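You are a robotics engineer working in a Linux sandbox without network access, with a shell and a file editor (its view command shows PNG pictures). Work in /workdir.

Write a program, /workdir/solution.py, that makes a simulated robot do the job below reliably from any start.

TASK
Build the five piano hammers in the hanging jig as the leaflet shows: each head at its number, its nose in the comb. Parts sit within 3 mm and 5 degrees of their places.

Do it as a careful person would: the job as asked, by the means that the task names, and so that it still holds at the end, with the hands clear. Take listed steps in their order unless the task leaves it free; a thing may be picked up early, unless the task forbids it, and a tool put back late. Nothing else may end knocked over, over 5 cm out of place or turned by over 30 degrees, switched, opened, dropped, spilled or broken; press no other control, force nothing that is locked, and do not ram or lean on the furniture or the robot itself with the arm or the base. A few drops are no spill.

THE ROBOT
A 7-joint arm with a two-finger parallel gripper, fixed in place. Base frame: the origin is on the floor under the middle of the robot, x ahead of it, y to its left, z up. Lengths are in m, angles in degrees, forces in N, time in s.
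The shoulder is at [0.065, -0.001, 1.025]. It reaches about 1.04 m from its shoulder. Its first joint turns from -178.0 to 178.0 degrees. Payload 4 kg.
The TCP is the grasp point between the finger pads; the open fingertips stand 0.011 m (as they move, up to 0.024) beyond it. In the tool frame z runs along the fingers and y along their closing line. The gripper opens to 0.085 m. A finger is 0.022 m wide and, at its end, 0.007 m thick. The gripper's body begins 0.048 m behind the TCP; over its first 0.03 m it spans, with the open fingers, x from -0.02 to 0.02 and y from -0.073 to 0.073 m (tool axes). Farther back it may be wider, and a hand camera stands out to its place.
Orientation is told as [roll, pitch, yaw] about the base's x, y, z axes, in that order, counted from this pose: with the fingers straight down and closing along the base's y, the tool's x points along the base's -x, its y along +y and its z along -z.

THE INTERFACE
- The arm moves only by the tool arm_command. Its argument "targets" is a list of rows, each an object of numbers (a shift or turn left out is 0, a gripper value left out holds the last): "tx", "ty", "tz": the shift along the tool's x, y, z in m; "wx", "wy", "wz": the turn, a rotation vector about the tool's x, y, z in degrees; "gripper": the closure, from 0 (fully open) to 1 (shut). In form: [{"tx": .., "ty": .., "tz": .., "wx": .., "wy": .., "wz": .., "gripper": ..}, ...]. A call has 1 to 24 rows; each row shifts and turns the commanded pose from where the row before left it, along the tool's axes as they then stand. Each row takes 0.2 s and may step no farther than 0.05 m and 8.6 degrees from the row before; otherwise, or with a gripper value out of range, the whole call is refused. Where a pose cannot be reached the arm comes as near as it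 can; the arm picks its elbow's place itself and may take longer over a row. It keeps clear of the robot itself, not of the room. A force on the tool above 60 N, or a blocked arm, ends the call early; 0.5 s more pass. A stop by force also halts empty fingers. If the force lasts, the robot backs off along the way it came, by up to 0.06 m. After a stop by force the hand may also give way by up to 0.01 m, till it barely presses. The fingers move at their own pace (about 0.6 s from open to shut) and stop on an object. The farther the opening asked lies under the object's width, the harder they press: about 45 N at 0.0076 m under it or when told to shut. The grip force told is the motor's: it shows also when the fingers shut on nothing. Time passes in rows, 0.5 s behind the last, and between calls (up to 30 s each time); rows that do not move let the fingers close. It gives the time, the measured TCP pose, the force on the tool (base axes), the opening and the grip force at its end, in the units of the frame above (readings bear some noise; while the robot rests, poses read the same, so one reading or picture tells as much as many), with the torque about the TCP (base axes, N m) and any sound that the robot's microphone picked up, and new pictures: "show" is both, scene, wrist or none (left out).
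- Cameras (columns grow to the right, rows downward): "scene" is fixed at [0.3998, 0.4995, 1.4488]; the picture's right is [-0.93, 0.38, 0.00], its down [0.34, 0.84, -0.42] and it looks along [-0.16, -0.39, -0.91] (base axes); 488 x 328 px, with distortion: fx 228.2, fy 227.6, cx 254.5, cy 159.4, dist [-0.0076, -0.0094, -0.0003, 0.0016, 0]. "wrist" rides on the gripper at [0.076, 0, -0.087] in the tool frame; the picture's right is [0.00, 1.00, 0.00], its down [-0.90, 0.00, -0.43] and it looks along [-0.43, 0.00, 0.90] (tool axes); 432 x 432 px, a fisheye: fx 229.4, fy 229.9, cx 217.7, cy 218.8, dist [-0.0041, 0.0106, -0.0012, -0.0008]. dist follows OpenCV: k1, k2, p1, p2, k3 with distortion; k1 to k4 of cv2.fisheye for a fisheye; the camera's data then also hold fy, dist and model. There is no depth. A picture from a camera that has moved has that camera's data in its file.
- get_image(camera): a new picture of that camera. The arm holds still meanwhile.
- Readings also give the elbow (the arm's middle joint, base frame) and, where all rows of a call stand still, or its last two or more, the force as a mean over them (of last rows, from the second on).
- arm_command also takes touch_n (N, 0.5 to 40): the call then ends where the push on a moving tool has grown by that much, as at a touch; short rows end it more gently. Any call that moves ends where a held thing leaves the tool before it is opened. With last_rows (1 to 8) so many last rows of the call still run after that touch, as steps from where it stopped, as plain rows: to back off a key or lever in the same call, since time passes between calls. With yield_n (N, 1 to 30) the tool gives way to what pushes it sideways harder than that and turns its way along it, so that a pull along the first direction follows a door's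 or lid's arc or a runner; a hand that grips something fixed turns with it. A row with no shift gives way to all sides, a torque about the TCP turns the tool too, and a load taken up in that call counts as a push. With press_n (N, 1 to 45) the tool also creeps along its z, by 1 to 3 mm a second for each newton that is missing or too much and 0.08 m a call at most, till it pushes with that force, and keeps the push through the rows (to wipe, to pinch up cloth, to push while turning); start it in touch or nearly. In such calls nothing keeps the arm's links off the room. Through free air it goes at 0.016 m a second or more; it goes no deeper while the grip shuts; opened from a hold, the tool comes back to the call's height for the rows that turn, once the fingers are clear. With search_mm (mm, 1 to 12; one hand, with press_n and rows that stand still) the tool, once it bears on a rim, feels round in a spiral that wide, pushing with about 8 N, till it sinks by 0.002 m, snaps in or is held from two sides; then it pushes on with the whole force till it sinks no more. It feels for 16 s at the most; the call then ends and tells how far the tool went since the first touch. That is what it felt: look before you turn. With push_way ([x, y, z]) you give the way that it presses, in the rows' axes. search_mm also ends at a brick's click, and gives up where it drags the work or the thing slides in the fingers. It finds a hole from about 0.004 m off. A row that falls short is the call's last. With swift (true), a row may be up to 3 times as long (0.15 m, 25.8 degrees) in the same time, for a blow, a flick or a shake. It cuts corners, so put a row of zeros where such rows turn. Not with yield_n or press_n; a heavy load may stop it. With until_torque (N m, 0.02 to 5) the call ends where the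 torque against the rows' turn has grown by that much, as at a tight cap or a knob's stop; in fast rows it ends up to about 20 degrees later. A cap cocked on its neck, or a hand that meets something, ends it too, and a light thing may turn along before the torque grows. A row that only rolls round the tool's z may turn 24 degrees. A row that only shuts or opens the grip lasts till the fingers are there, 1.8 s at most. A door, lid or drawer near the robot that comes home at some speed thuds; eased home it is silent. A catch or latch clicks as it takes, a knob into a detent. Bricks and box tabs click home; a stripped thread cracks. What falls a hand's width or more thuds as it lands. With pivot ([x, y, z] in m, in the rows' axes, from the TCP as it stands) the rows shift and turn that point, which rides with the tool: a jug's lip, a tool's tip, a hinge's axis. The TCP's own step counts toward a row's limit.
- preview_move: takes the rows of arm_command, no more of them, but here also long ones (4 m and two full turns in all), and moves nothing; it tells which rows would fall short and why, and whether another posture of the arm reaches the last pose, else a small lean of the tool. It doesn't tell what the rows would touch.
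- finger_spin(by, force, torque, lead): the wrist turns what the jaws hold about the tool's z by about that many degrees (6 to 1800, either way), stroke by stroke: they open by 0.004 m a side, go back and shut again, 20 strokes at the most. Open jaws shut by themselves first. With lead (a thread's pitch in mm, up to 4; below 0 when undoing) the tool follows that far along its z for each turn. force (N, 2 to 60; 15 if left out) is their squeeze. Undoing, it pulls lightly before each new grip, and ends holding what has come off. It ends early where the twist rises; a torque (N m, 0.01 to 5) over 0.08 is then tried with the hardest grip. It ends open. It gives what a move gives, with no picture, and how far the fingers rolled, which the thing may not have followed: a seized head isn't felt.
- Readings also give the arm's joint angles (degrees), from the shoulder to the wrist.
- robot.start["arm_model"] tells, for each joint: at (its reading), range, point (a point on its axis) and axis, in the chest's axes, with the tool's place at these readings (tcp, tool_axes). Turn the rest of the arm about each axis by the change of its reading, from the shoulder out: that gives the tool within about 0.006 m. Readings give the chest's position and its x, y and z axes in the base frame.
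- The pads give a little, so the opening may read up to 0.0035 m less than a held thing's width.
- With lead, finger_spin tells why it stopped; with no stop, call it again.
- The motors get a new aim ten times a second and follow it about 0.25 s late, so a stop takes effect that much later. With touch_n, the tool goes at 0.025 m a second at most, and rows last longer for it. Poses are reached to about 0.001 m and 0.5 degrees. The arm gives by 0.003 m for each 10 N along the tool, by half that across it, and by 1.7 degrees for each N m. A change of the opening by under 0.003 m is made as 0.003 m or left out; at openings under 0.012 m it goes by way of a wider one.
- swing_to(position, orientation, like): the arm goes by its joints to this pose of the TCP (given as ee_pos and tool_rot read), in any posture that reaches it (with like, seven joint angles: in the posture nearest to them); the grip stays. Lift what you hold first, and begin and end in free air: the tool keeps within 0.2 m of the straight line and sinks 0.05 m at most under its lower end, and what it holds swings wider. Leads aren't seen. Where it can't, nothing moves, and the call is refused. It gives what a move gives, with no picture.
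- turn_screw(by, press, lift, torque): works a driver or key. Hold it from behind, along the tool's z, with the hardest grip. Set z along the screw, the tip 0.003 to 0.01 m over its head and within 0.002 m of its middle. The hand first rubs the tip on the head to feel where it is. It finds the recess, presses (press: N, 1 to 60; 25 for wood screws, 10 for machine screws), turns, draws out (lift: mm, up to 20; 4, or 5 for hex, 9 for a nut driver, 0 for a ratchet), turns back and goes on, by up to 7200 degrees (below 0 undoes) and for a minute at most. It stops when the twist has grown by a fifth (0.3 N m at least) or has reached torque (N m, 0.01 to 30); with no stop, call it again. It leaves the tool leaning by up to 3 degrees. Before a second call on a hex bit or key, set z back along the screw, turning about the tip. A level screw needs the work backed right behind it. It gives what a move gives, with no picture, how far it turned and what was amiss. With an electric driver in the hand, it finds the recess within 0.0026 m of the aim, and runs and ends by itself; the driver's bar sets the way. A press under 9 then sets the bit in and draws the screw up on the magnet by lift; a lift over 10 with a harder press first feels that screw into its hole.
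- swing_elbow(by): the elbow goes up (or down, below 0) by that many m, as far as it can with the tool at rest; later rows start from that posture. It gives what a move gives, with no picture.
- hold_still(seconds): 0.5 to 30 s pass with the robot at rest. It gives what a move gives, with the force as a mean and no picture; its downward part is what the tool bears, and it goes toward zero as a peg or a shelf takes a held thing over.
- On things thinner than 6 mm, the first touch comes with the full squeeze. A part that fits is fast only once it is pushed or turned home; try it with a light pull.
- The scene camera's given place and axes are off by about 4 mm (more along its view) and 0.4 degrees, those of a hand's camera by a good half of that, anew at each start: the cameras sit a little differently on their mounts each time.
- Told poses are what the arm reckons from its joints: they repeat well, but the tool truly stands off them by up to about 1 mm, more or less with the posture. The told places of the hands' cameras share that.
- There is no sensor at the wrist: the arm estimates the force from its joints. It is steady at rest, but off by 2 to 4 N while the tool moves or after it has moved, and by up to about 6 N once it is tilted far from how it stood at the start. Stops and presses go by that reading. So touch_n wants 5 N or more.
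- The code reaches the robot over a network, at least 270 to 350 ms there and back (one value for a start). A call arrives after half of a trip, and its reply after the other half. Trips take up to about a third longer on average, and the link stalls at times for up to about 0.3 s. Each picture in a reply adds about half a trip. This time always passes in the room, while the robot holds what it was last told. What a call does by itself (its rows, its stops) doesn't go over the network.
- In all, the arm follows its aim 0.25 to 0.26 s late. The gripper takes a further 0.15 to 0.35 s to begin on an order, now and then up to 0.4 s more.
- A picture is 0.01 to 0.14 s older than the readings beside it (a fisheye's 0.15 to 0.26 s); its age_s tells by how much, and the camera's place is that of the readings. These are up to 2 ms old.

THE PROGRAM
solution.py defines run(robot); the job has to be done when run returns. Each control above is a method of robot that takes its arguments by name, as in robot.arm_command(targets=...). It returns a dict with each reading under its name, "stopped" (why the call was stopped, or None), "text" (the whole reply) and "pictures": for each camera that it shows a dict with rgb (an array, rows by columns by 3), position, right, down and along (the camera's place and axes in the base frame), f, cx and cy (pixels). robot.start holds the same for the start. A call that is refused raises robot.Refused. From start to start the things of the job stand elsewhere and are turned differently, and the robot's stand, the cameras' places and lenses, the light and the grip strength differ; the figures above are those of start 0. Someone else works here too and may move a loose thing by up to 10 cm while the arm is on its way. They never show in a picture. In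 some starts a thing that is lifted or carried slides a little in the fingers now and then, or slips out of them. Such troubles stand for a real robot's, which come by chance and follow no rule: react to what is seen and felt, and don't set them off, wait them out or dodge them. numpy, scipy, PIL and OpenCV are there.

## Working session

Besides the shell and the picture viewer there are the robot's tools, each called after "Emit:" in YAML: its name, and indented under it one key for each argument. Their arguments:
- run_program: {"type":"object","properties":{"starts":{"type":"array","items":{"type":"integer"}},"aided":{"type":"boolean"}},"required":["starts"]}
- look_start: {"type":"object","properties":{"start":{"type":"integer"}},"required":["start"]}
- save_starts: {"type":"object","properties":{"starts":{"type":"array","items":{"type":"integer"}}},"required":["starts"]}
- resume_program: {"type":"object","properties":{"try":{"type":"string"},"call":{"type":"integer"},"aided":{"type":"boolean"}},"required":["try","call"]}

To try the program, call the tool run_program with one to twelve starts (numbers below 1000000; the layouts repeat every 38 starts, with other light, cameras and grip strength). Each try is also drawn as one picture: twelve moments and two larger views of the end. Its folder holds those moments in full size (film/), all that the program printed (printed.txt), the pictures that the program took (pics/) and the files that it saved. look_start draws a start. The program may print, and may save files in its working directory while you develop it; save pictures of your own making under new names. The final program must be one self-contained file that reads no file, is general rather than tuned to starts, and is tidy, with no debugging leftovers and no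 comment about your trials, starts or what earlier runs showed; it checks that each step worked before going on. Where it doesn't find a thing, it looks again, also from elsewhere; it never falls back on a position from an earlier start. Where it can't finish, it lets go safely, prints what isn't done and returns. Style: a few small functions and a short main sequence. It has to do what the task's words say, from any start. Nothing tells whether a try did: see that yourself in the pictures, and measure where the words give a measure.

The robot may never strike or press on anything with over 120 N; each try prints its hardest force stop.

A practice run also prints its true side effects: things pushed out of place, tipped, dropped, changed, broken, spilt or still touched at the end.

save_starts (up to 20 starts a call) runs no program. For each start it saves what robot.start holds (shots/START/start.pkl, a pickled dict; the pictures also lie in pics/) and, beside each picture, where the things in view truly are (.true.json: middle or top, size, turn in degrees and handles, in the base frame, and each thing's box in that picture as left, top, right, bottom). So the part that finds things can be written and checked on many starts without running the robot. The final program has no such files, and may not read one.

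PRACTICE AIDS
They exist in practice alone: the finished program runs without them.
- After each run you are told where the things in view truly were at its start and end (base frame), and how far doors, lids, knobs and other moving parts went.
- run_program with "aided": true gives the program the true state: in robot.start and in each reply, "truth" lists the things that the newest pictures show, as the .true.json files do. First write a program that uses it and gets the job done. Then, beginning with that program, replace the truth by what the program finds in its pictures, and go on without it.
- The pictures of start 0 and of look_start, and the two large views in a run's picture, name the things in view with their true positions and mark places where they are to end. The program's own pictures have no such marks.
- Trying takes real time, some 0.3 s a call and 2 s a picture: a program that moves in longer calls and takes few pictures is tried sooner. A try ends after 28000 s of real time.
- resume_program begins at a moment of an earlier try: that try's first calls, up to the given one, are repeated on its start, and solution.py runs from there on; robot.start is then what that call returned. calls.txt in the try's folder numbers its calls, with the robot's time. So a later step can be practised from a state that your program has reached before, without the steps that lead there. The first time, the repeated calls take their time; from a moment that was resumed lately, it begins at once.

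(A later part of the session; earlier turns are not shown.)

```bash
cd /workdir && cat src/p4* src/p5*
```

```text
# ---------------------------------------------------------------- the arm

FINGERS_DOWN = pose(pitch=180)
FULL_OPENING = 85


class Setback(Exception):
    """A step did not go as planned."""


class Linkage:
    """The arm's seven joints, as the robot describes them; angles are in radians here."""

    SPARE = np.radians([20, 10, 20, 8, 25, 10, 35])
    CENTRING = np.array([0, 0, 1, 0, 0.5, 0, 0])

    def __init__(self, start):
        model = start["arm_model"]
        chest = frame(np.multiply(start["chest position"], 1000), np.transpose(start["chest axes"]))
        tool_axes = Rotation.from_matrix(np.transpose(model["tool_axes"])).as_matrix()
        self.tool = chest @ frame(np.multiply(model["tcp"], 1000), tool_axes)
        self.points = placed(chest, np.multiply(model["point"], 1000))
        self.axes = unit(turned(chest, np.array(model["axis"])))
        self.crosses = np.cross(np.eye(3), self.axes[:, None])
        self.angles = np.radians(model["at"])
        self.low, self.high = np.radians(model["range"]).T
        shoulder, elbow, wrist = self.points[1::2]
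        self.base = self.points[0] * (1, 1, 0)
        self.shoulder = self.base + shoulder * UP
        self.span = 0.96 * (norm(elbow - shoulder) + norm(wrist - elbow))
        self.hand_length = norm(self.tool[:3, 3] - wrist)

    def within_reach(self, tools):
        """The tool poses, drawn in toward the robot as far as the arm's length asks."""
        wrists = tools[..., :3, 3] - self.hand_length * tools[..., :3, 2] - self.shoulder
        outward = wrists * (1, 1, 0)
        excess = norm(outward, axis=-1) - np.sqrt(np.maximum(self.span ** 2 - wrists[..., 2] ** 2, 0))
        return shifted(tools, -np.maximum(excess, 0)[..., None] * unit(outward))

    def forward(self, angles):
        """For each row of angles: the tool's pose, and each joint's place and axis."""
        change = (angles - self.angles).T[..., None, None]
        crosses = self.crosses[:, None]
        turns = np.eye(3) + np.sin(change) * crosses + (1 - np.cos(change)) * (crosses @ crosses)
        turn, shift, points, axes = np.tile(np.eye(3), (len(angles), 1, 1)), 0, [], []
        for point, axis, own_turn in zip(self.points, self.axes, turns):
            points.append(turn @ point + shift)
            axes.append(turn @ axis)
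            turn = turn @ own_turn
            shift = points[-1] - turn @ point
        return frame(shift, turn) @ self.tool, np.stack(points, 1), np.stack(axes, 1)

    def solve(self, tools, angles):
        """From the given angles on: angles that reach the tool poses, and the strain (huge if out of reach)."""
        for _ in range(35):
            now, points, axes = self.forward(angles)
            turn = Rotation.from_matrix(tools[:, :3, :3] @ now[:, :3, :3].swapaxes(1, 2)).as_rotvec()
            miss = np.c_[0.4 * (tools - now)[:, :3, 3], 100 * turn]
            slopes = np.concatenate([0.4 * np.cross(axes, now[:, None, :3, 3] - points), 100 * axes], 2)
            beyond = angles - np.clip(angles, self.low + self.SPARE, self.high - self.SPARE)
            stiffness = (beyond != 0) * (1.5 / self.SPARE) ** 2
            strain = ((angles * self.CENTRING) ** 2 + stiffness * beyond ** 2).sum(1) + 10 * (miss ** 2).sum(1)
            normal = slopes @ slopes.swapaxes(1, 2) + (self.CENTRING ** 2 + stiffness + 1)[:, None] * np.eye(7)
            pull = slopes @ miss[..., None] - (angles * self.CENTRING ** 2 + stiffness * beyond)[..., None]
            step = np.linalg.solve(normal, pull)[..., 0]
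            angles = np.clip(angles + step / np.maximum(1, abs(step).max(1, keepdims=True) / 0.4), self.low, self.high)
        return angles, strain

    def postures(self, tools, present=None):
        """The easiest angles for each tool pose and their strain; angles near the present ones are preferred."""
        x, y, _ = (tools[:, :3, 3] - self.base).T
        seeds = np.radians([[[0, 30, 0, 95, 0, 60, roll]] for roll in (100, -100)]) + np.outer(np.arctan2(y, x), np.eye(7)[0])
        angles, strain = self.solve(np.tile(tools, (2, 1, 1)), seeds.reshape(-1, 7))
        effort = strain if present is None else strain + 0.2 * abs(angles - present).max(1)
        best = effort.reshape(2, -1).argmin(0) * len(tools) + np.arange(len(tools))
        return angles[best], strain[best]


class Arm:
    """The robot's controls, with a watch on what the fingers hold."""

    def __init__(self, robot):
        self.robot, self.reading, self.linkage = robot, robot.start, Linkage(robot.start)
        self.mount = np.eye(4)  # the wrist camera's true pose in its told frame
        self.load = None  # the thing in the fingers, in the tool frame

    @property
    def pose(self):
        return pose(*np.multiply(self.reading["ee_pos"], 1000), *self.reading["tool_rot"]) @ FINGERS_DOWN

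    @property
    def angles(self):
        return np.radians(self.reading["joint angles"])

    @property
    def opening(self):
        return int(np.clip(round(self.reading["grip_width"] * 1000), 0, FULL_OPENING))

    def order(self, control, **arguments):
        """Give one order; tells whether it ran to its end."""
        self.reading = control(**arguments)
        if self.reading["stopped"]: note("  stopped:", self.reading["stopped"])  #DEV
        if self.load and (self.opening < 2 or "left the tool" in str(self.reading["stopped"])):
            self.load, lost = None, self.load
            raise Setback(f"the {lost.shape.name} slipped out of the fingers")
        return not self.reading["stopped"]

    def line(self, goal, step=40, **options):
        """Move straight by what lies between the measured pose and the goal; tells whether nothing stopped it."""
        start = self.pose
        shift, turn = (goal - start)[:3, 3], difference(start, goal)[3:]
        parts = np.linspace(0, 1, int(max(norm(shift) / step, norm(turn) / 8)) + 2)
        poses = shifted(start @ twist(np.outer(parts, [0, 0, 0, *turn])), np.outer(parts, shift))
        steps = [difference(*pair) / (1000, 1000, 1000, 1, 1, 1) for pair in zip(poses, poses[1:])]
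        rows = [dict(zip(("tx", "ty", "tz", "wx", "wy", "wz"), step.tolist())) for step in steps]
        rows += [{}] * (2 if "show" in options else 1)
        return all(self.order(self.robot.arm_command, targets=rows[first:first + 24], **options)
                   for first in range(0, len(rows), 24))

    def move(self, goal, **options):
        """Move straight to the goal and make sure that the tool got there."""
        for _ in range(3):
            if not self.line(goal, **options):
                raise Setback(f"the hand was stopped ({self.reading['stopped']})")
            if norm(difference(self.pose, goal)) < 2.5:
                return
            note("  off", difference(self.pose, goal).round(1), self.reading["joint angles"])  #DEV
        raise Setback("a pose could not be reached")

    def swing(self, tools, angles):
        """Go by the joints to the last of the tool poses; straight through them all if the robot finds no such way."""
        orientation = Rotation.from_matrix((tools[-1] @ inv(FINGERS_DOWN))[:3, :3]).as_euler("xyz", degrees=True)
        try:
            if not self.order(self.robot.swing_to, position=(tools[-1, :3, 3] / 1000).tolist(),
                              orientation=orientation.tolist(), like=np.degrees(angles).tolist()):
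                raise Setback(f"the arm was stopped ({self.reading['stopped']})")
        except self.robot.Refused:
            note("  swing refused", np.degrees(angles).round(), self.reading["joint angles"])  #DEV
            for tool in tools:
                self.move(tool)

    def press(self, travel, give):
        """Push down in short steps until the tool stays behind by give, then take the load off; tells how far it went."""
        top, pushed, behind = self.pose[2, 3], 0, 0
        while behind < give and pushed < travel + 4 + give:
            step = 1 if behind > give - 1.8 else 2
            self.line(shifted(self.pose, -step * UP))
            pushed += step
            behind = pushed - (top - self.pose[2, 3])
            note("   press", pushed, "behind %.1f" % behind, self.pose[:2, 3].round(1), self.reading["wrist_force"], self.reading.get("sound", ""))  #DEV
        sunk = top - self.pose[2, 3]
        self.line(shifted(self.pose, max(behind - 0.5, 0) * UP))
        return sunk

    def grip(self, opening):
        self.load = None
        self.order(self.robot.arm_command, targets=[{"gripper": 1 - opening / FULL_OPENING}, {}, {}])

    def look(self, goal, **options):
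        """Move to the goal and take a picture there."""
        self.move(goal, show="wrist", **options)
        return View(self.reading["pictures"]["wrist"], self.mount, Thing(hand_shape(self.opening), self.pose))


# ---------------------------------------------------------------- planning

DRAWS = (0, 35, -35)
DRAW_LIFT = 4
SKEWS = (0, 15, -15, 30, -30, 45, -45)
SKEW_PLAY = 0.35  # how much wider the fingers open for each degree of skew
STRAIGHT_LIFT = 30
LOOKING_HEIGHT = 55
SAFE_HEIGHT = 190


@dataclass(eq=False)
class Contact:
    """Two opposite faces of a part that the pads can close on; the pose's y is the closing line."""
    pose: np.ndarray
    width: float
    cost: float = 0


@dataclass(eq=False)
class Reach:
    """How the hand comes down from a top pose to a part, and leaves again. The last stretch is plumb;
    where the part lies under something, a level draw from the side follows it."""
    cost: float
    part: Thing
    tool: np.ndarray
    opening: int
    top: np.ndarray
    draw: np.ndarray

    def above(self, height):
        way = (self.top - self.tool)[:3, 3] - self.draw - STRAIGHT_LIFT * UP
        slant = max(height - STRAIGHT_LIFT, 0) * way / way[2]
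        return shifted(self.tool, self.draw * min(height / DRAW_LIFT, 1) + min(height, STRAIGHT_LIFT) * UP + slant)

    def at_level(self, level):
        """The pose on the way at which the part is that high over the table, but at looking height at the least."""
        return self.above(max(level - lowest(self.part.shape, self.part.pose), LOOKING_HEIGHT))

    @property
    def grasp(self):
        return inv(self.part.pose) @ self.tool


@dataclass(eq=False)
class Transfer:
    """How a part is taken and where it is put."""
    part: Thing
    contact: Contact
    skew: float
    taking: Reach
    placing: Reach


def head_contacts(head):
    height = np.ptp(head.corners[:, 2])
    return [Contact(pose(z=2.6), 10.6), Contact(pose(21.1, yaw=90), 77.2, 1), Contact(pose(roll=90), 14.4, 1),
            Contact(pose(36, roll=90), height, 2), Contact(pose(36, 0, height / 5), 10.5, 2)]


# A part is fitted by its first contact; the others serve to move it and turn it over.
CONTACTS = {head: head_contacts(head) for head in HEADS}
CONTACTS[BUTT] = [Contact(pose(z=26), 12), Contact(pose(-13, 0, 27, yaw=90), 48, 1), Contact(pose(z=18, roll=90), 36, 1)]
CONTACTS[SHANK] = [Contact(pose(z=104), 5.7), Contact(pose(z=57.5), 5.7, 1), Contact(pose(z=80), 5.7, 2)]
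# Where on the pads a contact may lie: aside from their middle, and back from their ends.
PAD_SPOTS = lattice([0, -3, 3, -5, 5, -7, 7, -9, 9], [8, 5.5, 3.5, 2.3, 1.3])
PAD_COSTS = (PAD_SPOTS[:, 0] / 6) ** 2 + 12 / PAD_SPOTS[:, 1] - 1.5


@lru_cache
def grasps(contact):
    """Tool poses on a contact, in the part's frame: one row for each direction, one column for each pad spot."""
    directions = np.array([pose(pitch=pitch) @ pose(yaw=yaw) for pitch in range(0, 360, 5) for yaw in (0, 180)])
    spots = np.array([pose(-aside, 0, back - fingertip(contact.width)) for aside, back in PAD_SPOTS])
    return contact.pose @ directions[:, None] @ spots


def alike(thing, either_end=False):
    """All poses in which the thing would look as it does: a shank may be spun, and turned end for end."""
    if thing.shape is not SHANK:
        return thing.pose[None]
    lies = 20 < tilt(thing.pose) < 160
    level = np.degrees(np.arctan2(thing.pose[2, 1], thing.pose[2, 0])) * lies
    ends = [np.eye(4), pose(z=115, pitch=180)][:1 + either_end]
    return np.array([thing.pose @ pose(yaw=level + spin) @ end for spin in range(0, 360, 360 if lies else 30) for end in ends])


def resting(shape, turn):
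    """The pose that puts the shape, turned so, on the ground with its middle over the origin."""
    T = frame(np.zeros(3), turn[:3, :3]) @ pose(*-shape.middle)
    return shifted(T, -placed(T, shape.corners)[:, 2].min() * UP)


def rests(shape, turns=(pose(), pose(roll=90), pose(roll=-90))):
    """The ways to set a part down: upright or on a side, unless others are given. A shank can only lie."""
    return [resting(shape, turn) for turn in ([pose(pitch=90)] if shape is SHANK else turns)]


def disorder(T):
    """How many quarter turns a part that rests so is from standing upright."""
    return round(float(tilt(T)) / 90)


def lean_cost(tools):
    lean = 180 - tilt(tools)
    return np.where(lean < 72, (lean / 30) ** 2, np.inf)


def around(corners, points):
    """The points that lie within 30 mm of the box round the corners."""
    for axis, (low, high) in enumerate(zip(corners.min(0) - 30, corners.max(0) + 30)):
        points = points.compress((points[:, axis] > low) & (points[:, axis] < high), 0)
    return points


class Space:
    """The free room over the bench, and the ways to take a part through it. With variety, grasps get random extra costs."""

    def __init__(self, linkage, things, clutter, variety):
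        self.linkage, self.variety = linkage, variety
        self.fixtures = [thing for thing in things if thing.shape not in PARTS]
        self.points = np.vstack([clutter] + [placed(thing.pose, thing.shape.cloud) for thing in things])

    def gap(self, shape, T, points=None):
        """How near the shape at this pose comes to anything, up to 30 mm."""
        corners, points = placed(T, shape.corners), self.points if points is None else points
        gaps = [shape.gap(around(shape.corners, placed(inv(T), around(corners, points)))).min(initial=30)]
        for fixture in self.fixtures:
            if len(near := around(fixture.shape.corners, placed(inv(fixture.pose), corners))):
                gaps.append(fixture.shape.gap(near).min())
        return min(lowest(shape, T), *gaps)

    def is_free(self, tools, opening, load, margin):
        """Whether the hand and its load keep the margin at all these tool poses."""
        return all(self.gap(hand_shape(opening), tool) > margin and
                   (not load or self.gap(load.shape, tool @ load.pose) > margin) for tool in tools)

    def clearance(self, reach):
        """The least room that the open hand has along a reach; zero if the part would catch on something."""
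        part, least, drawn = reach.part, 30, reach.draw.any()
        points = np.vstack([self.points, placed(part.pose, part.shape.cloud)])
        for height in np.r_[[1, 2, 3, 4] * int(drawn), 0:reach.top[2, 3] - reach.tool[2, 3]:10]:
            tool = reach.above(height)
            least = min(least, self.gap(hand_shape(reach.opening), tool, points) + 2.5 * (height < 3))
            free = height >= (10 if drawn else STRAIGHT_LIFT)
            if least < 2 or free and self.gap(part.shape, tool @ inv(reach.grasp)) < 0.5:
                return 0
        return least

    def reach(self, part, grasp, width, draws=(0,)):
        """The safest way for the hand to a part that stands so, or None."""
        tool, best = part.pose @ grasp, None
        if self.gap(hand_shape(round(width)), tool) < 0.25:
            return None
        height = max(SAFE_HEIGHT - lowest(part.shape, part.pose), 90)
        slants = [(0, 0), -tool[:2, 2] / max(-tool[2, 2], 0.7), *oval((0, 0), 0.5, 0.5, 4)]
        ways = [(min(k, 2) + (play < 15) + abs(draw) / 12, play, draw, k)
                for play in (15, 8) for draw in draws for k in range(2 if draw else 6)]
        for cost, play, draw, k in sorted(ways):
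            if best and best.cost <= cost:
                break
            draw = draw * unit(np.cross(tool[:3, 1], UP))
            top = shifted(tool, draw + np.r_[np.multiply(slants[k], height - STRAIGHT_LIFT), height])
            reach = Reach(cost, part, tool, min(round(width + play), FULL_OPENING), self.linkage.within_reach(top), draw)
            if room := self.clearance(reach):
                reach.cost += (max(6 - room, 0) / 2) ** 2
                best = min(best or reach, reach, key=lambda reach: reach.cost)
        return best

    def best_reach(self, shape, poses, costs, grasp, width, limit=np.inf, draws=(0,)):
        """The cheapest reach with this grasp to a part at any of the poses, or None."""
        lifted = shifted(poses @ grasp, STRAIGHT_LIFT * UP)
        excess = norm((self.linkage.within_reach(lifted) - lifted)[:, :3, 3], axis=1)
        costs, best = np.where(excess < 12, costs + excess / 2, np.inf), None
        hopeful = np.argsort(costs)[:min(60, (costs < limit).sum())]
        if not len(hopeful):
            return None
        poses, strain = poses[hopeful], self.linkage.postures(poses[hopeful] @ grasp)[1]
        costs = np.where(strain < 8, costs[hopeful] + strain, np.inf)
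        for k in np.argsort(costs)[:30]:
            if costs[k] >= limit:
                break
            reach = self.reach(Thing(shape, poses[k]), grasp, width, draws)
            if reach and reach.cost + costs[k] < limit:
                best, limit = reach, reach.cost + costs[k]
                best.cost = limit
        return best

    def placing(self, shape, goals, costs, grasp, width, limit=np.inf):
        """The cheapest reach to set a held part at a goal, raised as the hand needs, the camera toward the robot."""
        tools = goals @ grasp
        rise = max(0, 1 - lowest(hand_shape(round(width)), tools[0]))
        outward = (unit(tools[:, :2, 3] - self.linkage.base[:2]) * tools[:, :2, 0]).sum(1)
        return self.best_reach(shape, shifted(goals, rise * UP), costs + 1.5 * (1 + outward), grasp, width, limit)

    def pad_spot(self, tools, start, goal, width):
        """Of one direction's grasps, the one that has most pad on the part and clears what is under it; and its cost."""
        hand, picks = hand_shape(round(width)), start @ tools
        tips = placed(picks, lattice([-11, 11], [-width / 2 - 5, width / 2 + 5], [fingertip(width)])).reshape(-1, 3)
        gaps = np.min([lowest(hand, picks)] + [thing.gap(tips).reshape(-1, 4).min(1) for thing in self.fixtures], 0)
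        rise = np.maximum(1 - lowest(hand, goal @ tools), 0)
        costs = np.where((gaps > 0.3) & (rise < 9), PAD_COSTS + 1 / np.maximum(gaps, 0.3) + rise / 2, np.inf)
        return tools[costs.argmin()], costs.min()

    def transfer(self, part, contacts, skews, goals, goal_costs, limit):
        """A good way to take the part to one of the goals, or None. The fingers may close askew, turned about the
        vertical, and square the part up. The camera has to see a shank's foot."""
        options, starts = [], alike(part, either_end=True)
        for contact, skew in product(contacts, skews):
            tools, pivots = grasps(contact), frame((starts @ contact.pose)[:, :3, 3], np.eye(3))
            squared, ends = pivots @ pose(yaw=skew) @ inv(pivots) @ starts, goals[0] @ tools[:, 0]
            leans = contact.cost + abs(skew) / 5 + lean_cost(starts[:, None] @ tools[:, 0]) + lean_cost(ends)
            leans += 12 * np.maximum(ends[:, 2, 0], 0) * (part.shape is SHANK) + self.variety * rng.random(leans.shape)
            options += [(leans[i, k], contact, skew, starts[i], squared[i], tools[k]) for i, k in np.argwhere(leans < np.inf)]
        best, patience = None, 8
        for cost, contact, skew, start, squared, tools in sorted(options, key=lambda option: option[0]):
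            if patience == 0 or cost + goal_costs.min() >= limit:
                break
            grasp, spot_cost = self.pad_spot(tools, squared, goals[0], contact.width)
            taking = self.best_reach(part.shape, start[None], cost + spot_cost, inv(start) @ squared @ grasp,
                                     contact.width + abs(skew) * SKEW_PLAY, limit - goal_costs.min(), DRAWS)
            placing = taking and self.placing(part.shape, goals, taking.cost + goal_costs, grasp, contact.width, limit)
            if placing:
                best, limit = Transfer(part, contact, skew, taking, placing), placing.cost - 0.2
            patience -= bool(best and taking)
        return best

    def free_places(self, spots, origin, rest):
        """Poses for a resting part at the roomiest of the spots near the origin, and what each costs.
        The hand will have to lean toward a lying part's top: that should point across the arm's way, and into the open."""
        room = KDTree(self.points[:, :2]).query(spots[:, :2])[0]
        radius = norm(spots[:, :2] - self.linkage.base[:2], axis=1)
        costs = (np.maximum(90 - room, 0) / 15) ** 2 + norm(spots - origin, axis=1) / 200
        costs += ((radius - np.clip(radius, 330, 600)) / 30) ** 2 + rng.random(len(spots))
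        best, yaws = np.argsort(costs)[:12], range(0, 360, 30)
        poses = np.array([pose(*spot, yaw=yaw) @ rest for spot in spots[best] for yaw in yaws])
        along = (unit(poses[:, :2, 3] - self.linkage.base[:2]) * poses[:, :2, 2]).sum(1)
        wrists = placed(poses, np.outer([80, 160], UP)) + np.outer([80, 160], UP) * (1 - poses[:, None, 2:3, 2])
        cramp = (np.maximum(75 - KDTree(self.points).query(wrists)[0].min(1), 0) / 10) ** 2
        return poses, np.repeat(costs[best], len(yaws)) + 4 * along ** 2 + cramp
```

```bash
cd /workdir && cat src/p6*
```

```text
# ---------------------------------------------------------------- knowing the bench

WORK_AREA = np.array([(-240, -360), (310, 360)])
# Where the TCP goes to look the bench over, in the jig's frame: place, pitch and yaw.
SURVEY = [(0, 0, 380, 0, 0), (-80, -170, 260, -10, 20), (-90, -200, 240, 0, -90), (130, -150, 290, 0, -90),
          (0, 40, 215, 0, -90), (-130, 100, 220, 0, -90), (-80, 170, 260, -10, -20), (-90, 200, 240, 0, 90),
          (130, 150, 290, 0, 90), (0, -40, 215, 0, 90), (-130, -100, 220, 0, 90)]


def on_board(board, shape, sights):
    """Yields the head if it hangs on one of the board's pegs."""
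    for peg in PEGS:
        head = Thing(shape, board.pose @ pose(*peg, 39.5, pitch=3))
        near = nearest(sights, head.middle, 6)
        if colour_support(head, near) > -0.2 and head_colour(head, near) == shape.marks[0]:
            if borne_out(head := refit(head, near), near):
                yield head


def in_block(block, sights):
    """Yields the shanks that stand or lean in the block."""
    for y in range(-80, 81, 40):
        poses = [block.pose @ pose(0, y, 6, *lean) for lean in [(0, 0), *oval((0, 0), 2.5, 2.5, 8)]]
        near = nearest(sights, Thing(SHANK, poses[0]).middle, 6)
        fits = [fit_edges(Thing(SHANK, T), near, IN_HOLE / 2) for T in poses]
        shank = max(fits, key=lambda fit: edge_support(fit, near) + 0.1 * (fit is fits[0]))
        if edge_support(shank, near) > 0.5:
            yield shank


class Bench:
    """What is known of the bench, and the moves that depend on it."""

    def __init__(self, arm):
        self.arm, self.jig = arm, None
        self.loose, self.seated = [], {}
        self.doubts = []  # parts that may lie somewhere and want a closer look, each with how likely it is
        self.column = arm.linkage.base + [(*point, z) for point in oval((0, 0), 55, 55) for z in range(700, 1100, 20)]
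        self.clutter = self.column
        self.foreign = None  # the clutter as it was when all parts were first accounted for
        self.setbacks = Counter()  # for each number of seated parts
        self.descent = None  # the reach along which the hand has come down

    def things(self, *but):
        return [thing for thing in (self.jig, *self.seated.values(), *self.loose) if thing and thing not in but]

    def space(self, *but):
        return Space(self.arm.linkage, self.things(*but), self.clutter, 4 * max(self.setbacks[len(self.seated)] - 1, 0))

    def spots(self, heights, step=5, rim=0):
        """Points over the work area."""
        x, y = (np.arange(low - rim, high + rim, step) for low, high in WORK_AREA.T)
        return placed(self.jig.pose, lattice(x, y, heights))

    def sight(self, view, but=None):
        load = self.arm.load
        return Sight(view, self.things(but) + ([load.at(view.hand.pose @ load.pose)] if load and load is not but else []))

    def missing(self, shape):
        return (5 if shape in (BUTT, SHANK) else 1) > sum(thing.shape is shape for thing in self.things())

    def doubt(self, part):
        """Have a part looked for anew, from close by."""
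        self.loose.remove(part)
        self.doubts.append((np.inf, part))

    def rise(self, goal=None):
        """Go back up the way the hand came down, to its top or to a pose on it."""
        arm, reach, self.descent = self.arm, self.descent, None
        if reach:
            if reach.draw.any() and arm.pose[2, 3] < reach.tool[2, 3] + DRAW_LIFT:
                arm.move(reach.above(DRAW_LIFT), step=10, touch_n=10)
            lift = reach.tool[2, 3] + STRAIGHT_LIFT - arm.pose[2, 3]
            if lift > 3:
                arm.move(shifted(arm.pose, lift * UP), step=10)
            arm.move(reach.top if goal is None else goal)

    def cross(self, start, end):
        """Go to the start and swing over to the end, if there is room all the way; tells whether there is."""
        arm, linkage = self.arm, self.arm.linkage
        first, _ = linkage.solve(start[None], arm.angles[None])
        last, strain = linkage.postures(end[None], arm.angles)
        legs = int(abs((last - first) / (1, 1, 1.5, 1, 1.5, 1, 2.2)).max()) + 1
        angles = np.linspace(first[0], last[0], 24 * legs + 1)
        tools = linkage.forward(angles)[0]
        if strain > 20 or not self.space().is_free(tools, arm.opening, arm.load, 16):
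            return False
        self.rise(start)
        if norm(difference(arm.pose, start)) > 2.5:
            arm.move(start)
        for k in range(24, len(tools), 24):
            arm.swing(tools[k - 18:k + 1:6], angles[k])
        return True

    def go_over(self, goal):
        """Take the hand up, and across at a safe height to over the goal."""
        self.rise()
        for level in TABLE_HEIGHT + np.arange(SAFE_HEIGHT - 50, 520, 25):
            ends = np.array([shifted(T, max(level - T[2, 3], 0) * UP) for T in (self.arm.pose, goal)])
            if self.cross(*self.arm.linkage.within_reach(ends)):
                return
        raise Setback("there is no free way for the arm")

    def carry(self, reach):
        """Take the load over to a reach as low as there is room, so that it cannot fall far.
        The last stretch may come in from the front."""
        arm, space = self.arm, self.space()
        for level, front in lattice(range(55, SAFE_HEIGHT, 22), (0, 60)):
            way = shifted(reach.at_level(level), np.outer(np.linspace(front, 0, 5), -self.jig.pose[:3, 0]))
            start = self.descent.at_level(level) if self.descent else arm.pose
            if space.is_free(way, arm.opening, arm.load, 6) and self.cross(start, way[0]):
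                note("  carried at", level, front)  #DEV
                arm.move(way[-1], step=20)
                break
        else:
            note("  carried high")  #DEV
            self.go_over(reach.top)
            arm.move(reach.top)
        self.descent = reach

    def look_from(self, goal):
        self.go_over(goal)
        return self.arm.look(goal)

    def look_near(self, goal):
        """A picture from the goal or from as close above it as the arm gets, in a list that may be empty."""
        linkage, space = self.arm.linkage, self.space()
        goals = linkage.within_reach(shifted(goal, np.outer(range(195, -1, -15), UP)))
        goals = np.array([*takewhile(lambda goal: space.is_free([goal], FULL_OPENING, None, 20), goals)])
        return [self.look_from(goal) for goal in goals[linkage.postures(goals)[1] < 10][-1:]] if len(goals) else []

    def check_below(self, reach, views):
        """See that nothing round the foot of a reach has been moved."""
        sights = [self.sight(view) for view in views]
        for thing in self.loose:
            if thing.shape is not LEAFLET and norm((thing.middle - reach.tool[:3, 3])[:2]) < 170 and not still_there(thing, sights):
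                self.loose.remove(thing)
                raise Setback(f"the {thing.shape.name} has moved")

    def views_below(self):
        """Pictures from looking height on the present reach, and from both sides of it where there is room."""
        arm, space, tool = self.arm, self.space(), self.descent.above(LOOKING_HEIGHT)
        views = [arm.look(tool, step=25)]
        for side in (-1, 1):
            way = arm.linkage.within_reach(shifted(tool, np.outer([10, 20, 30], side * unit(tool[:3, 1] * (1, 1, 0)))))
            if space.is_free(way, arm.opening, arm.load, 6):
                views.append(arm.look(way[-1]))
        arm.move(tool)
        return views

    def views_over(self, spread):
        """Pictures of the whole work area, from places that are varied by the spread."""
        views = []
        for x, y, z, pitch, yaw in SURVEY:
            x, y, yaw = rng.uniform(-spread, spread, 3) + (x, y, yaw)
            views += self.look_near(self.jig.pose @ pose(x, y, z, 0, pitch, yaw) @ FINGERS_DOWN)
        return views

    def views_of_doubts(self):
        """Close pictures from four sides of the two likeliest places of parts that are still missing."""
        views, places = [], []
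        for _, part in sorted(self.doubts, key=lambda doubt: -doubt[0]):
            if self.missing(part.shape) and len(places) < 2 and all(norm(part.middle - place) > 50 for place in places):
                places.append(part.middle)
                for yaw in (-90, 0, 90, 180):
                    views += self.look_near(frame(part.middle + 75 * UP, self.jig.pose[:3, :3]) @ pose(yaw=yaw) @ FINGERS_DOWN)
        self.doubts = []
        return views

    def find_jig(self):
        """Look down from high up all round the front of the robot until the jig shows."""
        arm, base, sights = self.arm, self.arm.linkage.base, []
        arm.move(arm.linkage.within_reach(shifted(arm.pose, max(TABLE_HEIGHT + 410 - arm.pose[2, 3], 0) * UP)))
        spots = base + lattice(*[np.arange(-800, 800, 8)] * 2, [TABLE_HEIGHT + 28])
        spots = spots[abs(norm(spots[:, :2] - base[:2], axis=1) - 500) < 250]
        for bearing in sorted(range(-130, 71, 40), key=lambda bearing: abs(bearing - np.degrees(arm.angles[0]))):
            goal = pose(*base, yaw=bearing + rng.uniform(-5, 5)) @ pose(400, 0, TABLE_HEIGHT + 410, yaw=-30) @ FINGERS_DOWN
            sights.append(Sight(self.look_from(goal), []))
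            if jig := find_fixture(JIG, sights[-2:], spots):
                return jig
        raise Setback("the jig is not to be seen")

    def calibrate(self):
        """Find the jig, and fit its place and the way the camera sits on the hand to views from all round."""
        self.jig = self.find_jig()
        unknown = lattice(range(-300, 500, 20), range(-500, 500, 20), [165])
        unknown[unknown[:, 0] > 200, 2] = 265
        self.clutter = np.vstack([self.column, placed(self.jig.pose, unknown)])
        views = self.views_over(0)
        sights = [Sight(view, []) for view in views]
        self.jig = fit_edges(self.jig, sights, [*2 * FLAT, 2, 2, 4, 0.3, 0.3, 0.3], (8, 6, 5, 4, 3, 2, 1.5, 1.5))
        if not borne_out(self.jig, sights):
            raise Setback("the jig is not where it seemed to be")
        self.arm.mount = inv(views[0].told) @ views[0].pose
        note("jig", self.jig.pose[:3, 3].round(1), "%.1f" % heading(self.jig.pose), "mount", difference(np.eye(4), self.arm.mount).round(2), "support %.2f" % edge_support(self.jig, sights))  #DEV
        return views

    def survey(self):
        """Look the bench over, from further places if need be, until every part is accounted for."""
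        self.rise()
        self.arm.grip(FULL_OPENING)
        views = self.calibrate() if np.allclose(self.arm.mount, np.eye(4)) else self.views_over(0)
        self.forget_moved(views)
        for spread in (0, 50, 80):
            views += self.views_of_doubts() or (self.views_over(spread) if spread else [])
            self.search(views, spread)
            if not any(map(self.missing, PARTS)):
                self.foreign = self.foreign or KDTree(self.clutter[:, :2])
                return

    def forget_moved(self, views):
        """Keep only the things that the views still show. A seated part may lean, and vouches for the one under it."""
        sights = [self.sight(view) for view in views]
        note("  gone", [(thing.shape.name, thing.middle.round()) for thing in self.things(self.jig) if not still_there(thing, nearest(sights, thing.middle))])  #DEV
        self.loose = [thing for thing in self.loose if still_there(thing, nearest(sights, thing.middle))]
        for seat, part in reversed([*self.seated.items()]):
            near = nearest(sights, part.middle)
            if not still_there(part, near):
                fits = [fit_edges(guess, near, FREE, (12, 8, 5, 3, 2)) for guess in (part, part.at(self.jig.pose @ seat.pose))]
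                part.pose = max(fits, key=lambda fit: edge_support(fit, near)).pose
                note("  askew", seat.name, difference(self.jig.pose @ seat.pose, part.pose).round(1), edge_support(part, near))  #DEV
                if edge_support(part, near) < 0.5 and not any(other.under is seat for other in self.seated):
                    del self.seated[seat]

    def search(self, views, rim):
        """Find the things that are missing, and the clutter."""
        sights = [self.sight(view) for view in views]

        def enter(shape, finds):
            while self.missing(shape) and (thing := next(finds, None)):
                if shape not in PARTS or all(part.gap(thing.middle[None]) > 0 for part in self.things() if part.shape is shape):
                    note("  found", thing.shape.name, placed(inv(self.jig.pose), thing.middle[None])[0].round(), "tilt %.0f" % tilt(thing.pose))  #DEV
                    self.loose.append(thing)
                    for sight in sights:
                        sight.paint(thing)

        behind = placed(self.jig.pose, lattice(range(180, 400, 10), range(-200, 200, 10), [60]))
        for shape, spots in ((LEAFLET, behind), (BLOCK, self.spots([28], rim=rim)), (BOARD, self.spots([14], rim=rim))):
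            if self.missing(shape):
                enter(shape, iter([find_fixture(shape, sights, spots)]))
        holders = {thing.shape: thing for thing in self.loose}
        if BLOCK in holders:
            enter(SHANK, in_block(holders[BLOCK], sights))
        if BOARD in holders:
            for shape in HEADS:
                enter(shape, on_board(holders[BOARD], shape, sights))
        over_jig = placed(self.jig.pose, lattice(range(-50, 95, 5), range(-130, 131, 5), range(46, 180, 12)))
        spots = np.vstack([self.spots([4, 12, 22, 34], rim=rim), over_jig])
        if self.foreign:
            spots = spots[self.foreign.query(spots[:, :2])[0] > 15]
        for shape in (*HEADS, BUTT, SHANK):
            enter(shape, find_parts(shape, sights, spots, self.doubts))
        self.mark_clutter(sights)

    def mark_clutter(self, sights):
        """Keep off wherever no view shows the bare table; farther off outside the work area."""
        spots = self.spots([0], 8, 70)
        where, seen = zip(*(sight.locate(spots) for sight in sights))
        bare = [sight.view.colours[TABLE].take(pixels) > -30 for sight, pixels in zip(sights, where)]
        spots = spots[np.any(seen, 0) & ~np.logical_and(seen, bare).any(0)]
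        spots = spots[np.min([thing.gap(spots + 5 * UP) for thing in self.things()], 0) > 7]
        outside = spots[abs(placed(inv(self.jig.pose), spots)[:, 1]) > WORK_AREA[1, 1] + 40]
        self.clutter = np.vstack([self.column, spots + 5 * UP, spots + 16 * UP, outside + 50 * UP, outside + 90 * UP])
```

```bash
cd /workdir && cat src/p7*
```

```text
# ---------------------------------------------------------------- handling parts

# Where the further attempts at a hole aim: along and across the hand.
FURTHER_AIMS = [(0, 0), (0, 0), (1.5, 0), (-1.5, 0), (0, 1.3), (0, -1.3), (3, 0), (-3, 0)]
PRESS_HEIGHT = 8  # how far over the first touch the hand begins to feel its way down


def inspect(bench, part, planned):
    """Come down close over a part and measure it there."""
    bench.rise()
    bench.arm.grip(planned.opening)
    views = [bench.look_from(planned.top)]
    bench.check_below(planned, views)
    bench.descent = planned
    sights = [bench.sight(view, part) for view in views + bench.views_below()]
    seen = refit(planned.part, sights)
    note("  inspect", difference(planned.part.pose, seen.pose).round(1), "low %.1f" % lowest(part.shape, seen.pose), "edges %.2f" % edge_support(seen, sights))  #DEV
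    if part.shape is not SHANK and support(seen, sights) < GOOD_FIT:
        other = fit_part(part.shape, part.middle, sights)
        seen = other if support(other, sights) > support(seen, sights) + 0.1 else seen
    as_planned = norm(difference(planned.part.pose, seen.pose)) < 12
    if not (as_planned and edge_support(seen, sights) > 0.42 or borne_out(seen, sights)):
        bench.doubt(part)
        raise Setback(f"the {part.shape.name} is not where it seemed to be")
    height = lowest(part.shape, seen.pose)
    part.pose = shifted(seen.pose, -height * UP) if abs(height) < 1.5 else seen.pose
    if not as_planned:
        raise Setback(f"the {part.shape.name} does not lie as it seemed to")


def centred(held, contact):
    """A part's pose in the tool frame once the pads have squared it up."""
    T = held @ contact.pose
    square = Rotation.align_vectors([(0, np.sign(T[1, 1]), 0)], [T[:3, 1]])[0].as_matrix()
    return frame(T[:3, 3] * (1, 0, 1), square @ T[:3, :3]) @ inv(contact.pose)


def pick(bench, plan):
    """Close the fingers on a part as planned. For a lying shank the fingertips first feel for the table."""
    arm, part, width = bench.arm, plan.part, plan.contact.width
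    inspect(bench, part, plan.taking)
    tool = part.pose @ plan.taking.grasp
    tool = shifted(tool, max(0, 1 - lowest(hand_shape(round(width)), tool)) * UP)
    reach = bench.space(part).reach(part, inv(part.pose) @ tool, width + abs(plan.skew) * SKEW_PLAY, DRAWS)
    if not reach:
        raise Setback(f"there is no room to take the {part.shape.name}")
    if reach.opening != plan.taking.opening:
        arm.grip(reach.opening)
    bench.descent = reach
    for height in (STRAIGHT_LIFT, DRAW_LIFT, 0):
        arm.move(reach.above(height), step=10, touch_n=10)
    if part.shape is SHANK and abs(tilt(part.pose) - 90) < 10:
        arm.press(0, 1)
    held = inv(arm.pose) @ part.pose
    note("  at", difference(arm.pose, tool).round(1))  #DEV
    arm.grip(0)
    note("  gripped", arm.reading["grip_width"], "force", arm.reading["wrist_force"])  #DEV
    spare = arm.opening - width
    if not -3.5 < spare < 2.5 + abs(plan.skew) * SKEW_PLAY:
        arm.grip(reach.opening)
        raise Setback(f"the fingers missed the {part.shape.name}")
    bench.loose.remove(part)
    arm.load = part.at(centred(held, plan.contact) if spare < 2.5 else held)


def slides(load, pads):
    """Poses to which its weight may have drawn and swung the load between the pads."""
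    down, lever = -pads[2, :3] * (1, 0, 1), placed(inv(pads), load.middle[None])[0]
    swing = np.clip(np.degrees(np.arctan2(np.cross(lever, down)[1], lever @ down)), -30, 30)
    steps = [(*drop * down, 0, share * swing, 0) for drop, share in lattice(range(13), np.linspace(0, 1, 16))]
    return pads @ twist(steps) @ inv(pads) @ load.pose


def measure_load(bench, views):
    """Find how the part sits in the fingers now; it may have slid. It shows at the same pixels in all views."""
    load, tool = bench.arm.load, views[0].hand.pose
    sights = [bench.sight(view, load) for view in views]
    for sight in sights:
        sight.view = copy(sight.view)
        sight.view.pose = views[0].pose
    shape, pads = load.shape, tool @ pose(z=fingertip(bench.arm.opening) - 8)
    poses = slides(load.at(tool @ load.pose), pads)
    marks = merits(shape, poses, sights, shape.faces, shape.edges)
    marks[0] += 0.08 * colour_match(shape.faces, poses[:1], sights)[1, 0]
    seen = fit_edges(load.at(poses[marks.argmax()]), sights, (0.7, 0.3, 0.7, 0.3, 1, 0.3), pivot=pads)
    note("  load", "SLID" * int(marks.argmax() > 0), difference(inv(poses[0]) @ pads, inv(seen.pose) @ pads).round(1), "%.2f" % edge_support(seen, sights))  #DEV
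    load.pose = inv(tool) @ seen.pose


def bring_down(bench):
    """Bring the load to looking height, changing the reach if it has slid; gives the pictures from there."""
    arm = bench.arm
    for _ in range(3):
        views, planned = bench.views_below(), bench.descent
        measure_load(bench, views)
        if norm(difference(planned.grasp, inv(arm.load.pose))) < 5:
            return views
        reach = bench.space().best_reach(arm.load.shape, planned.part.pose[None], 0, inv(arm.load.pose), arm.opening)
        if not reach:
            break
        bench.descent = reach
    raise Setback(f"the {arm.load.shape.name} has slid too far in the fingers")


def take_aim(bench, seat, views):
    """The pose at which the held part would be home, by what the views show of the thing that takes it."""
    sights = [bench.sight(view) for view in views]
    jig = fit_edges(bench.jig, sights, (1, 1, 0.3, 0.01, 0.01, 0.3), (2, 1.5, 1.5))
    home = jig.pose @ seat.pose
    note("  jig", difference(bench.jig.pose, jig.pose).round(2), "%.2f" % edge_support(jig, sights))  #DEV
    if not seat.under:
        return home
    under = bench.seated[seat.under]
    leeway = (0.7, 0.7, 0.2, 0.5, 0.5, 2) if under.shape is BUTT else (0.5, 0.5, 0.2, 1.5, 1.5, 0.01)
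    fits = [fit_edges(guess, sights, leeway, (4, 3, 2, 1.5, 1.5)) for guess in (under, under.at(jig.pose @ seat.under.pose))]
    under.pose = max(fits, key=lambda fit: edge_support(fit, sights)).pose
    off = difference(home, under.pose @ inv(seat.under.pose) @ seat.pose)
    note("  under", difference(jig.pose @ seat.under.pose, under.pose).round(2), "mouth", off[:3].round(2), "%.2f" % edge_support(under, sights))  #DEV
    return home @ pose(*off[:2], yaw=-off[1] if seat.shape in HEADS else 0)


def insert(bench, seat):
    """Push the held part into its seat, aiming anew after each miss."""
    arm, spin = bench.arm, inv(bench.jig.pose @ seat.pose) @ bench.descent.part.pose
    for aim in FURTHER_AIMS:
        views = bring_down(bench)
        views.append(arm.look(bench.descent.above(STRAIGHT_LIFT), step=15, touch_n=10))
        measure_load(bench, views)
        tool = take_aim(bench, seat, views) @ spin @ inv(arm.load.pose)
        across = unit(tool[:3, 1] * (1, 1, 0))
        tool = shifted(tool, aim[0] * np.cross(across, UP) + aim[1] * across)
        for height in (STRAIGHT_LIFT, seat.depth + PRESS_HEIGHT + 2):
            arm.move(shifted(tool, height * UP), step=10, touch_n=10)
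        off_x, off_y = ((tool - arm.pose) @ arm.load.pose)[:2, 3]
        arm.line(shifted(arm.pose, (off_x, off_y, -2)))
        note("  at", np.round([off_x, off_y], 1), ((tool - arm.pose) @ arm.load.pose)[:2, 3].round(1))  #DEV
        way = arm.pose[2, 3] - tool[2, 3]
        short = way - arm.press(way, 2.8)
        note("  short %.1f" % short)  #DEV
        if short < seat.depth / 2 - 1:
            return
        if short > seat.depth - 2:
            arm.load.pose = inv(arm.pose) @ shifted(arm.pose @ arm.load.pose, (seat.depth - short) * UP)
        arm.move(shifted(tool, STRAIGHT_LIFT * UP), step=10)
    raise Setback(f"the {seat.name} would not go in")


def release(bench):
    """Let go, back off and take pictures of the part."""
    arm, reach = bench.arm, bench.descent
    arm.grip(reach.opening)
    reach.tool = arm.pose
    arm.move(reach.above(STRAIGHT_LIFT), step=15)
    return [bench.sight(view) for view in bench.views_below()]


def fit_in(bench, reach, seat):
    """Put the held part into its seat, let go and see that it stays there."""
    bench.carry(reach)
    insert(bench, seat)
    sights, home = release(bench), bench.jig.pose @ seat.pose
    guess = Thing(seat.shape, home @ pose(2, pitch=3) if seat.shape in HEADS else home)
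    part = fit_edges(guess, sights, (1.5, 1.5, 1, 2, 2, 0.01 if seat.shape is SHANK else 2), (5, 3, 2, 1.5, 1.5))
    note("  seated", difference(home, part.pose).round(1), "%.2f" % edge_support(part, sights))  #DEV
    bench.seated[seat] = part
    if edge_support(part, sights) < 0.45:
        raise Setback(f"the {seat.name} may not have stayed in its place")


def set_down(bench, reach):
    """Lower the held part until it touches the table, let go and see how it came to rest."""
    arm, shape = bench.arm, reach.part.shape
    bench.carry(reach)
    bench.check_below(reach, bring_down(bench))
    for height in (STRAIGHT_LIFT, PRESS_HEIGHT):
        arm.move(shifted(reach.part.pose, height * UP) @ inv(arm.load.pose), step=10, touch_n=10)
    arm.press(PRESS_HEIGHT, 1)
    spots = reach.part.middle * (1, 1, 0) + lattice(range(-60, 61, 4), range(-60, 61, 4), TABLE_HEIGHT + np.array([4, 12, 22]))
    sights = release(bench)
    part = refit(reach.part, sights)
    if support(part, sights) < GOOD_FIT:
        part = next(find_parts(shape, sights, spots, bench.doubts), None)
    bench.loose += filter(None, [part])
    if not part or shape is not SHANK and abs(tilt(part.pose) - tilt(reach.part.pose)) > 30:
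        raise Setback(f"the {shape.name} did not stay as it was put")
    part.disorder = disorder(part.pose)


def empty_hand(bench):
    """Go up, and put down on a free spot what is still in the fingers: upright, else lying, else as it is held."""
    bench.rise()
    arm, load, space = bench.arm, bench.arm.load, bench.space()
    if load:
        turns = [pose(pitch=pitch) @ FINGERS_DOWN @ load.pose for pitch in (-60, 60, 0)]
        for width, rest in product((arm.opening, 70), rests(load.shape) + [resting(load.shape, turn) for turn in turns]):
            goals, costs = space.free_places(bench.spots([0], 15, -70), arm.pose[:3, 3], rest)
            if reach := space.placing(load.shape, goals, costs + lean_cost(rest @ inv(load.pose)), inv(load.pose), width):
                return set_down(bench, reach)
        raise Setback(f"there is no room to put the {load.shape.name} down")


# ---------------------------------------------------------------- the job

@dataclass(eq=False)
class Seat:
    """A part's place in the jig's frame, how deep it goes in there, and the seat of the part that takes it."""
    name: str
    shape: Shape
    pose: np.ndarray
    depth: float
    under: "Seat" = None


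BUTT_SEATS = [Seat(f"butt {number}", BUTT, pose(0, y, 16), 12) for number, y in zip(NUMBERS, POCKETS)]
SHANK_SEATS = [Seat(f"shank {number}", SHANK, seat.pose @ pose(z=22), 14, seat) for number, seat in zip(NUMBERS, BUTT_SEATS)]
HEAD_SEATS = [Seat(head.name, head, seat.pose @ pose(z=112), 10, seat) for head, seat in zip(HEADS, SHANK_SEATS)]
SEATS = BUTT_SEATS + SHANK_SEATS + HEAD_SEATS
PATIENCE = 7  # how often one step is taken up anew


def best_move(bench, part, seat, limit, skews=(0,), ignored=()):
    """The cheapest way on for a part: into the seat, or to a free spot where it is in less disorder.
    Gives the transfer and the seat that it fills, or None."""
    space, contacts, best = bench.space(part, *ignored), CONTACTS[part.shape], None
    if part.shape is seat.shape and not any(skews):
        goals = alike(Thing(seat.shape, bench.jig.pose @ seat.pose))
        if plan := space.transfer(part, contacts[:1], skews, goals, np.zeros(len(goals)), limit):
            best, limit = (plan, seat), plan.placing.cost
    for rest in rests(part.shape, [part.pose]) if any(skews) else rests(part.shape):
        detour = 8 + 10 * disorder(rest)
        if disorder(rest) < part.disorder and detour < limit:
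            goals, costs = space.free_places(bench.spots([0], 15, -70), part.middle, rest)
            if plan := space.transfer(part, contacts, skews, goals, costs + detour, limit):
                best, limit = (plan, None), plan.placing.cost
    return best


def crowds_jig(bench, part):
    """Whether a loose part lies on the jig or close beside it."""
    x, y, z = placed(inv(bench.jig.pose), placed(part.pose, part.shape.cloud)).T
    return z.max() < 70 and np.hypot(x, np.maximum(abs(y) - POCKETS[0], 0)).min() < 85


def next_move(bench, seat):
    """What to do toward filling a seat: clear the jig, else move the seat's part, else a part that is in its way."""
    loose = sorted((part for part in bench.loose if part.shape in PARTS), key=lambda part: norm(part.middle - bench.jig.middle))
    wanted = [part for part in loose if part.shape is seat.shape]
    crowding = [part for part in loose if crowds_jig(bench, part)]
    for parts, limit, skews in ((crowding, 50, (0,)), (wanted, 8, (0,)), (wanted, 50, (0,)), (wanted + crowding, 70, SKEWS)):
        for part in parts:
            if move := best_move(bench, part, seat, limit, skews):
                return move
    for part in wanted:
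        near = [other for other in loose if other is not part and norm(other.middle - part.middle) < 110]
        if best_move(bench, part, seat, 50, ignored=near):
            for other in sorted(near, key=lambda other: norm(other.middle - part.middle)):
                if move := best_move(bench, other, seat, 50):
                    return move
    for part in wanted:
        bench.doubt(part)
    raise Setback(f"no part for {seat.name} is within reach")


def open_seats(bench):
    return [seat for seat in SEATS if seat not in bench.seated]


def build(bench):
    """Fill the open seats in the leaflet's order."""
    while seats := open_seats(bench):
        plan, seat = next_move(bench, seats[0])
        note("MOVE", plan.part.shape.name, "to", seat.name if seat else (placed(inv(bench.jig.pose), plan.placing.part.middle[None])[0].round(), "tilt %.0f" % tilt(plan.placing.part.pose)), "t", bench.arm.reading["t"], "w", plan.contact.width, "cost %.1f %.1f" % (plan.taking.cost, plan.placing.cost), "lean %.0f %.0f" % (180 - tilt(plan.taking.tool), 180 - tilt(plan.placing.tool)))  #DEV
        pick(bench, plan)
        if seat:
            fit_in(bench, plan.placing, seat)
        else:
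            set_down(bench, plan.placing)


def run(robot):
    bench = Bench(Arm(robot))
    while bench.setbacks[len(bench.seated)] < PATIENCE:
        try:
            empty_hand(bench)
            bench.survey()
            if not open_seats(bench):
                print("All five hammers stand in the jig.")
                return
            build(bench)
        except (Setback, robot.Refused) as setback:
            print(f"Looking again, because {setback}.")
        bench.setbacks[len(bench.seated)] += 1
    with suppress(Setback, robot.Refused):
        empty_hand(bench)
        bench.rise()
    print("Not done:", ", ".join(seat.name for seat in open_seats(bench)) or "the last check")
```

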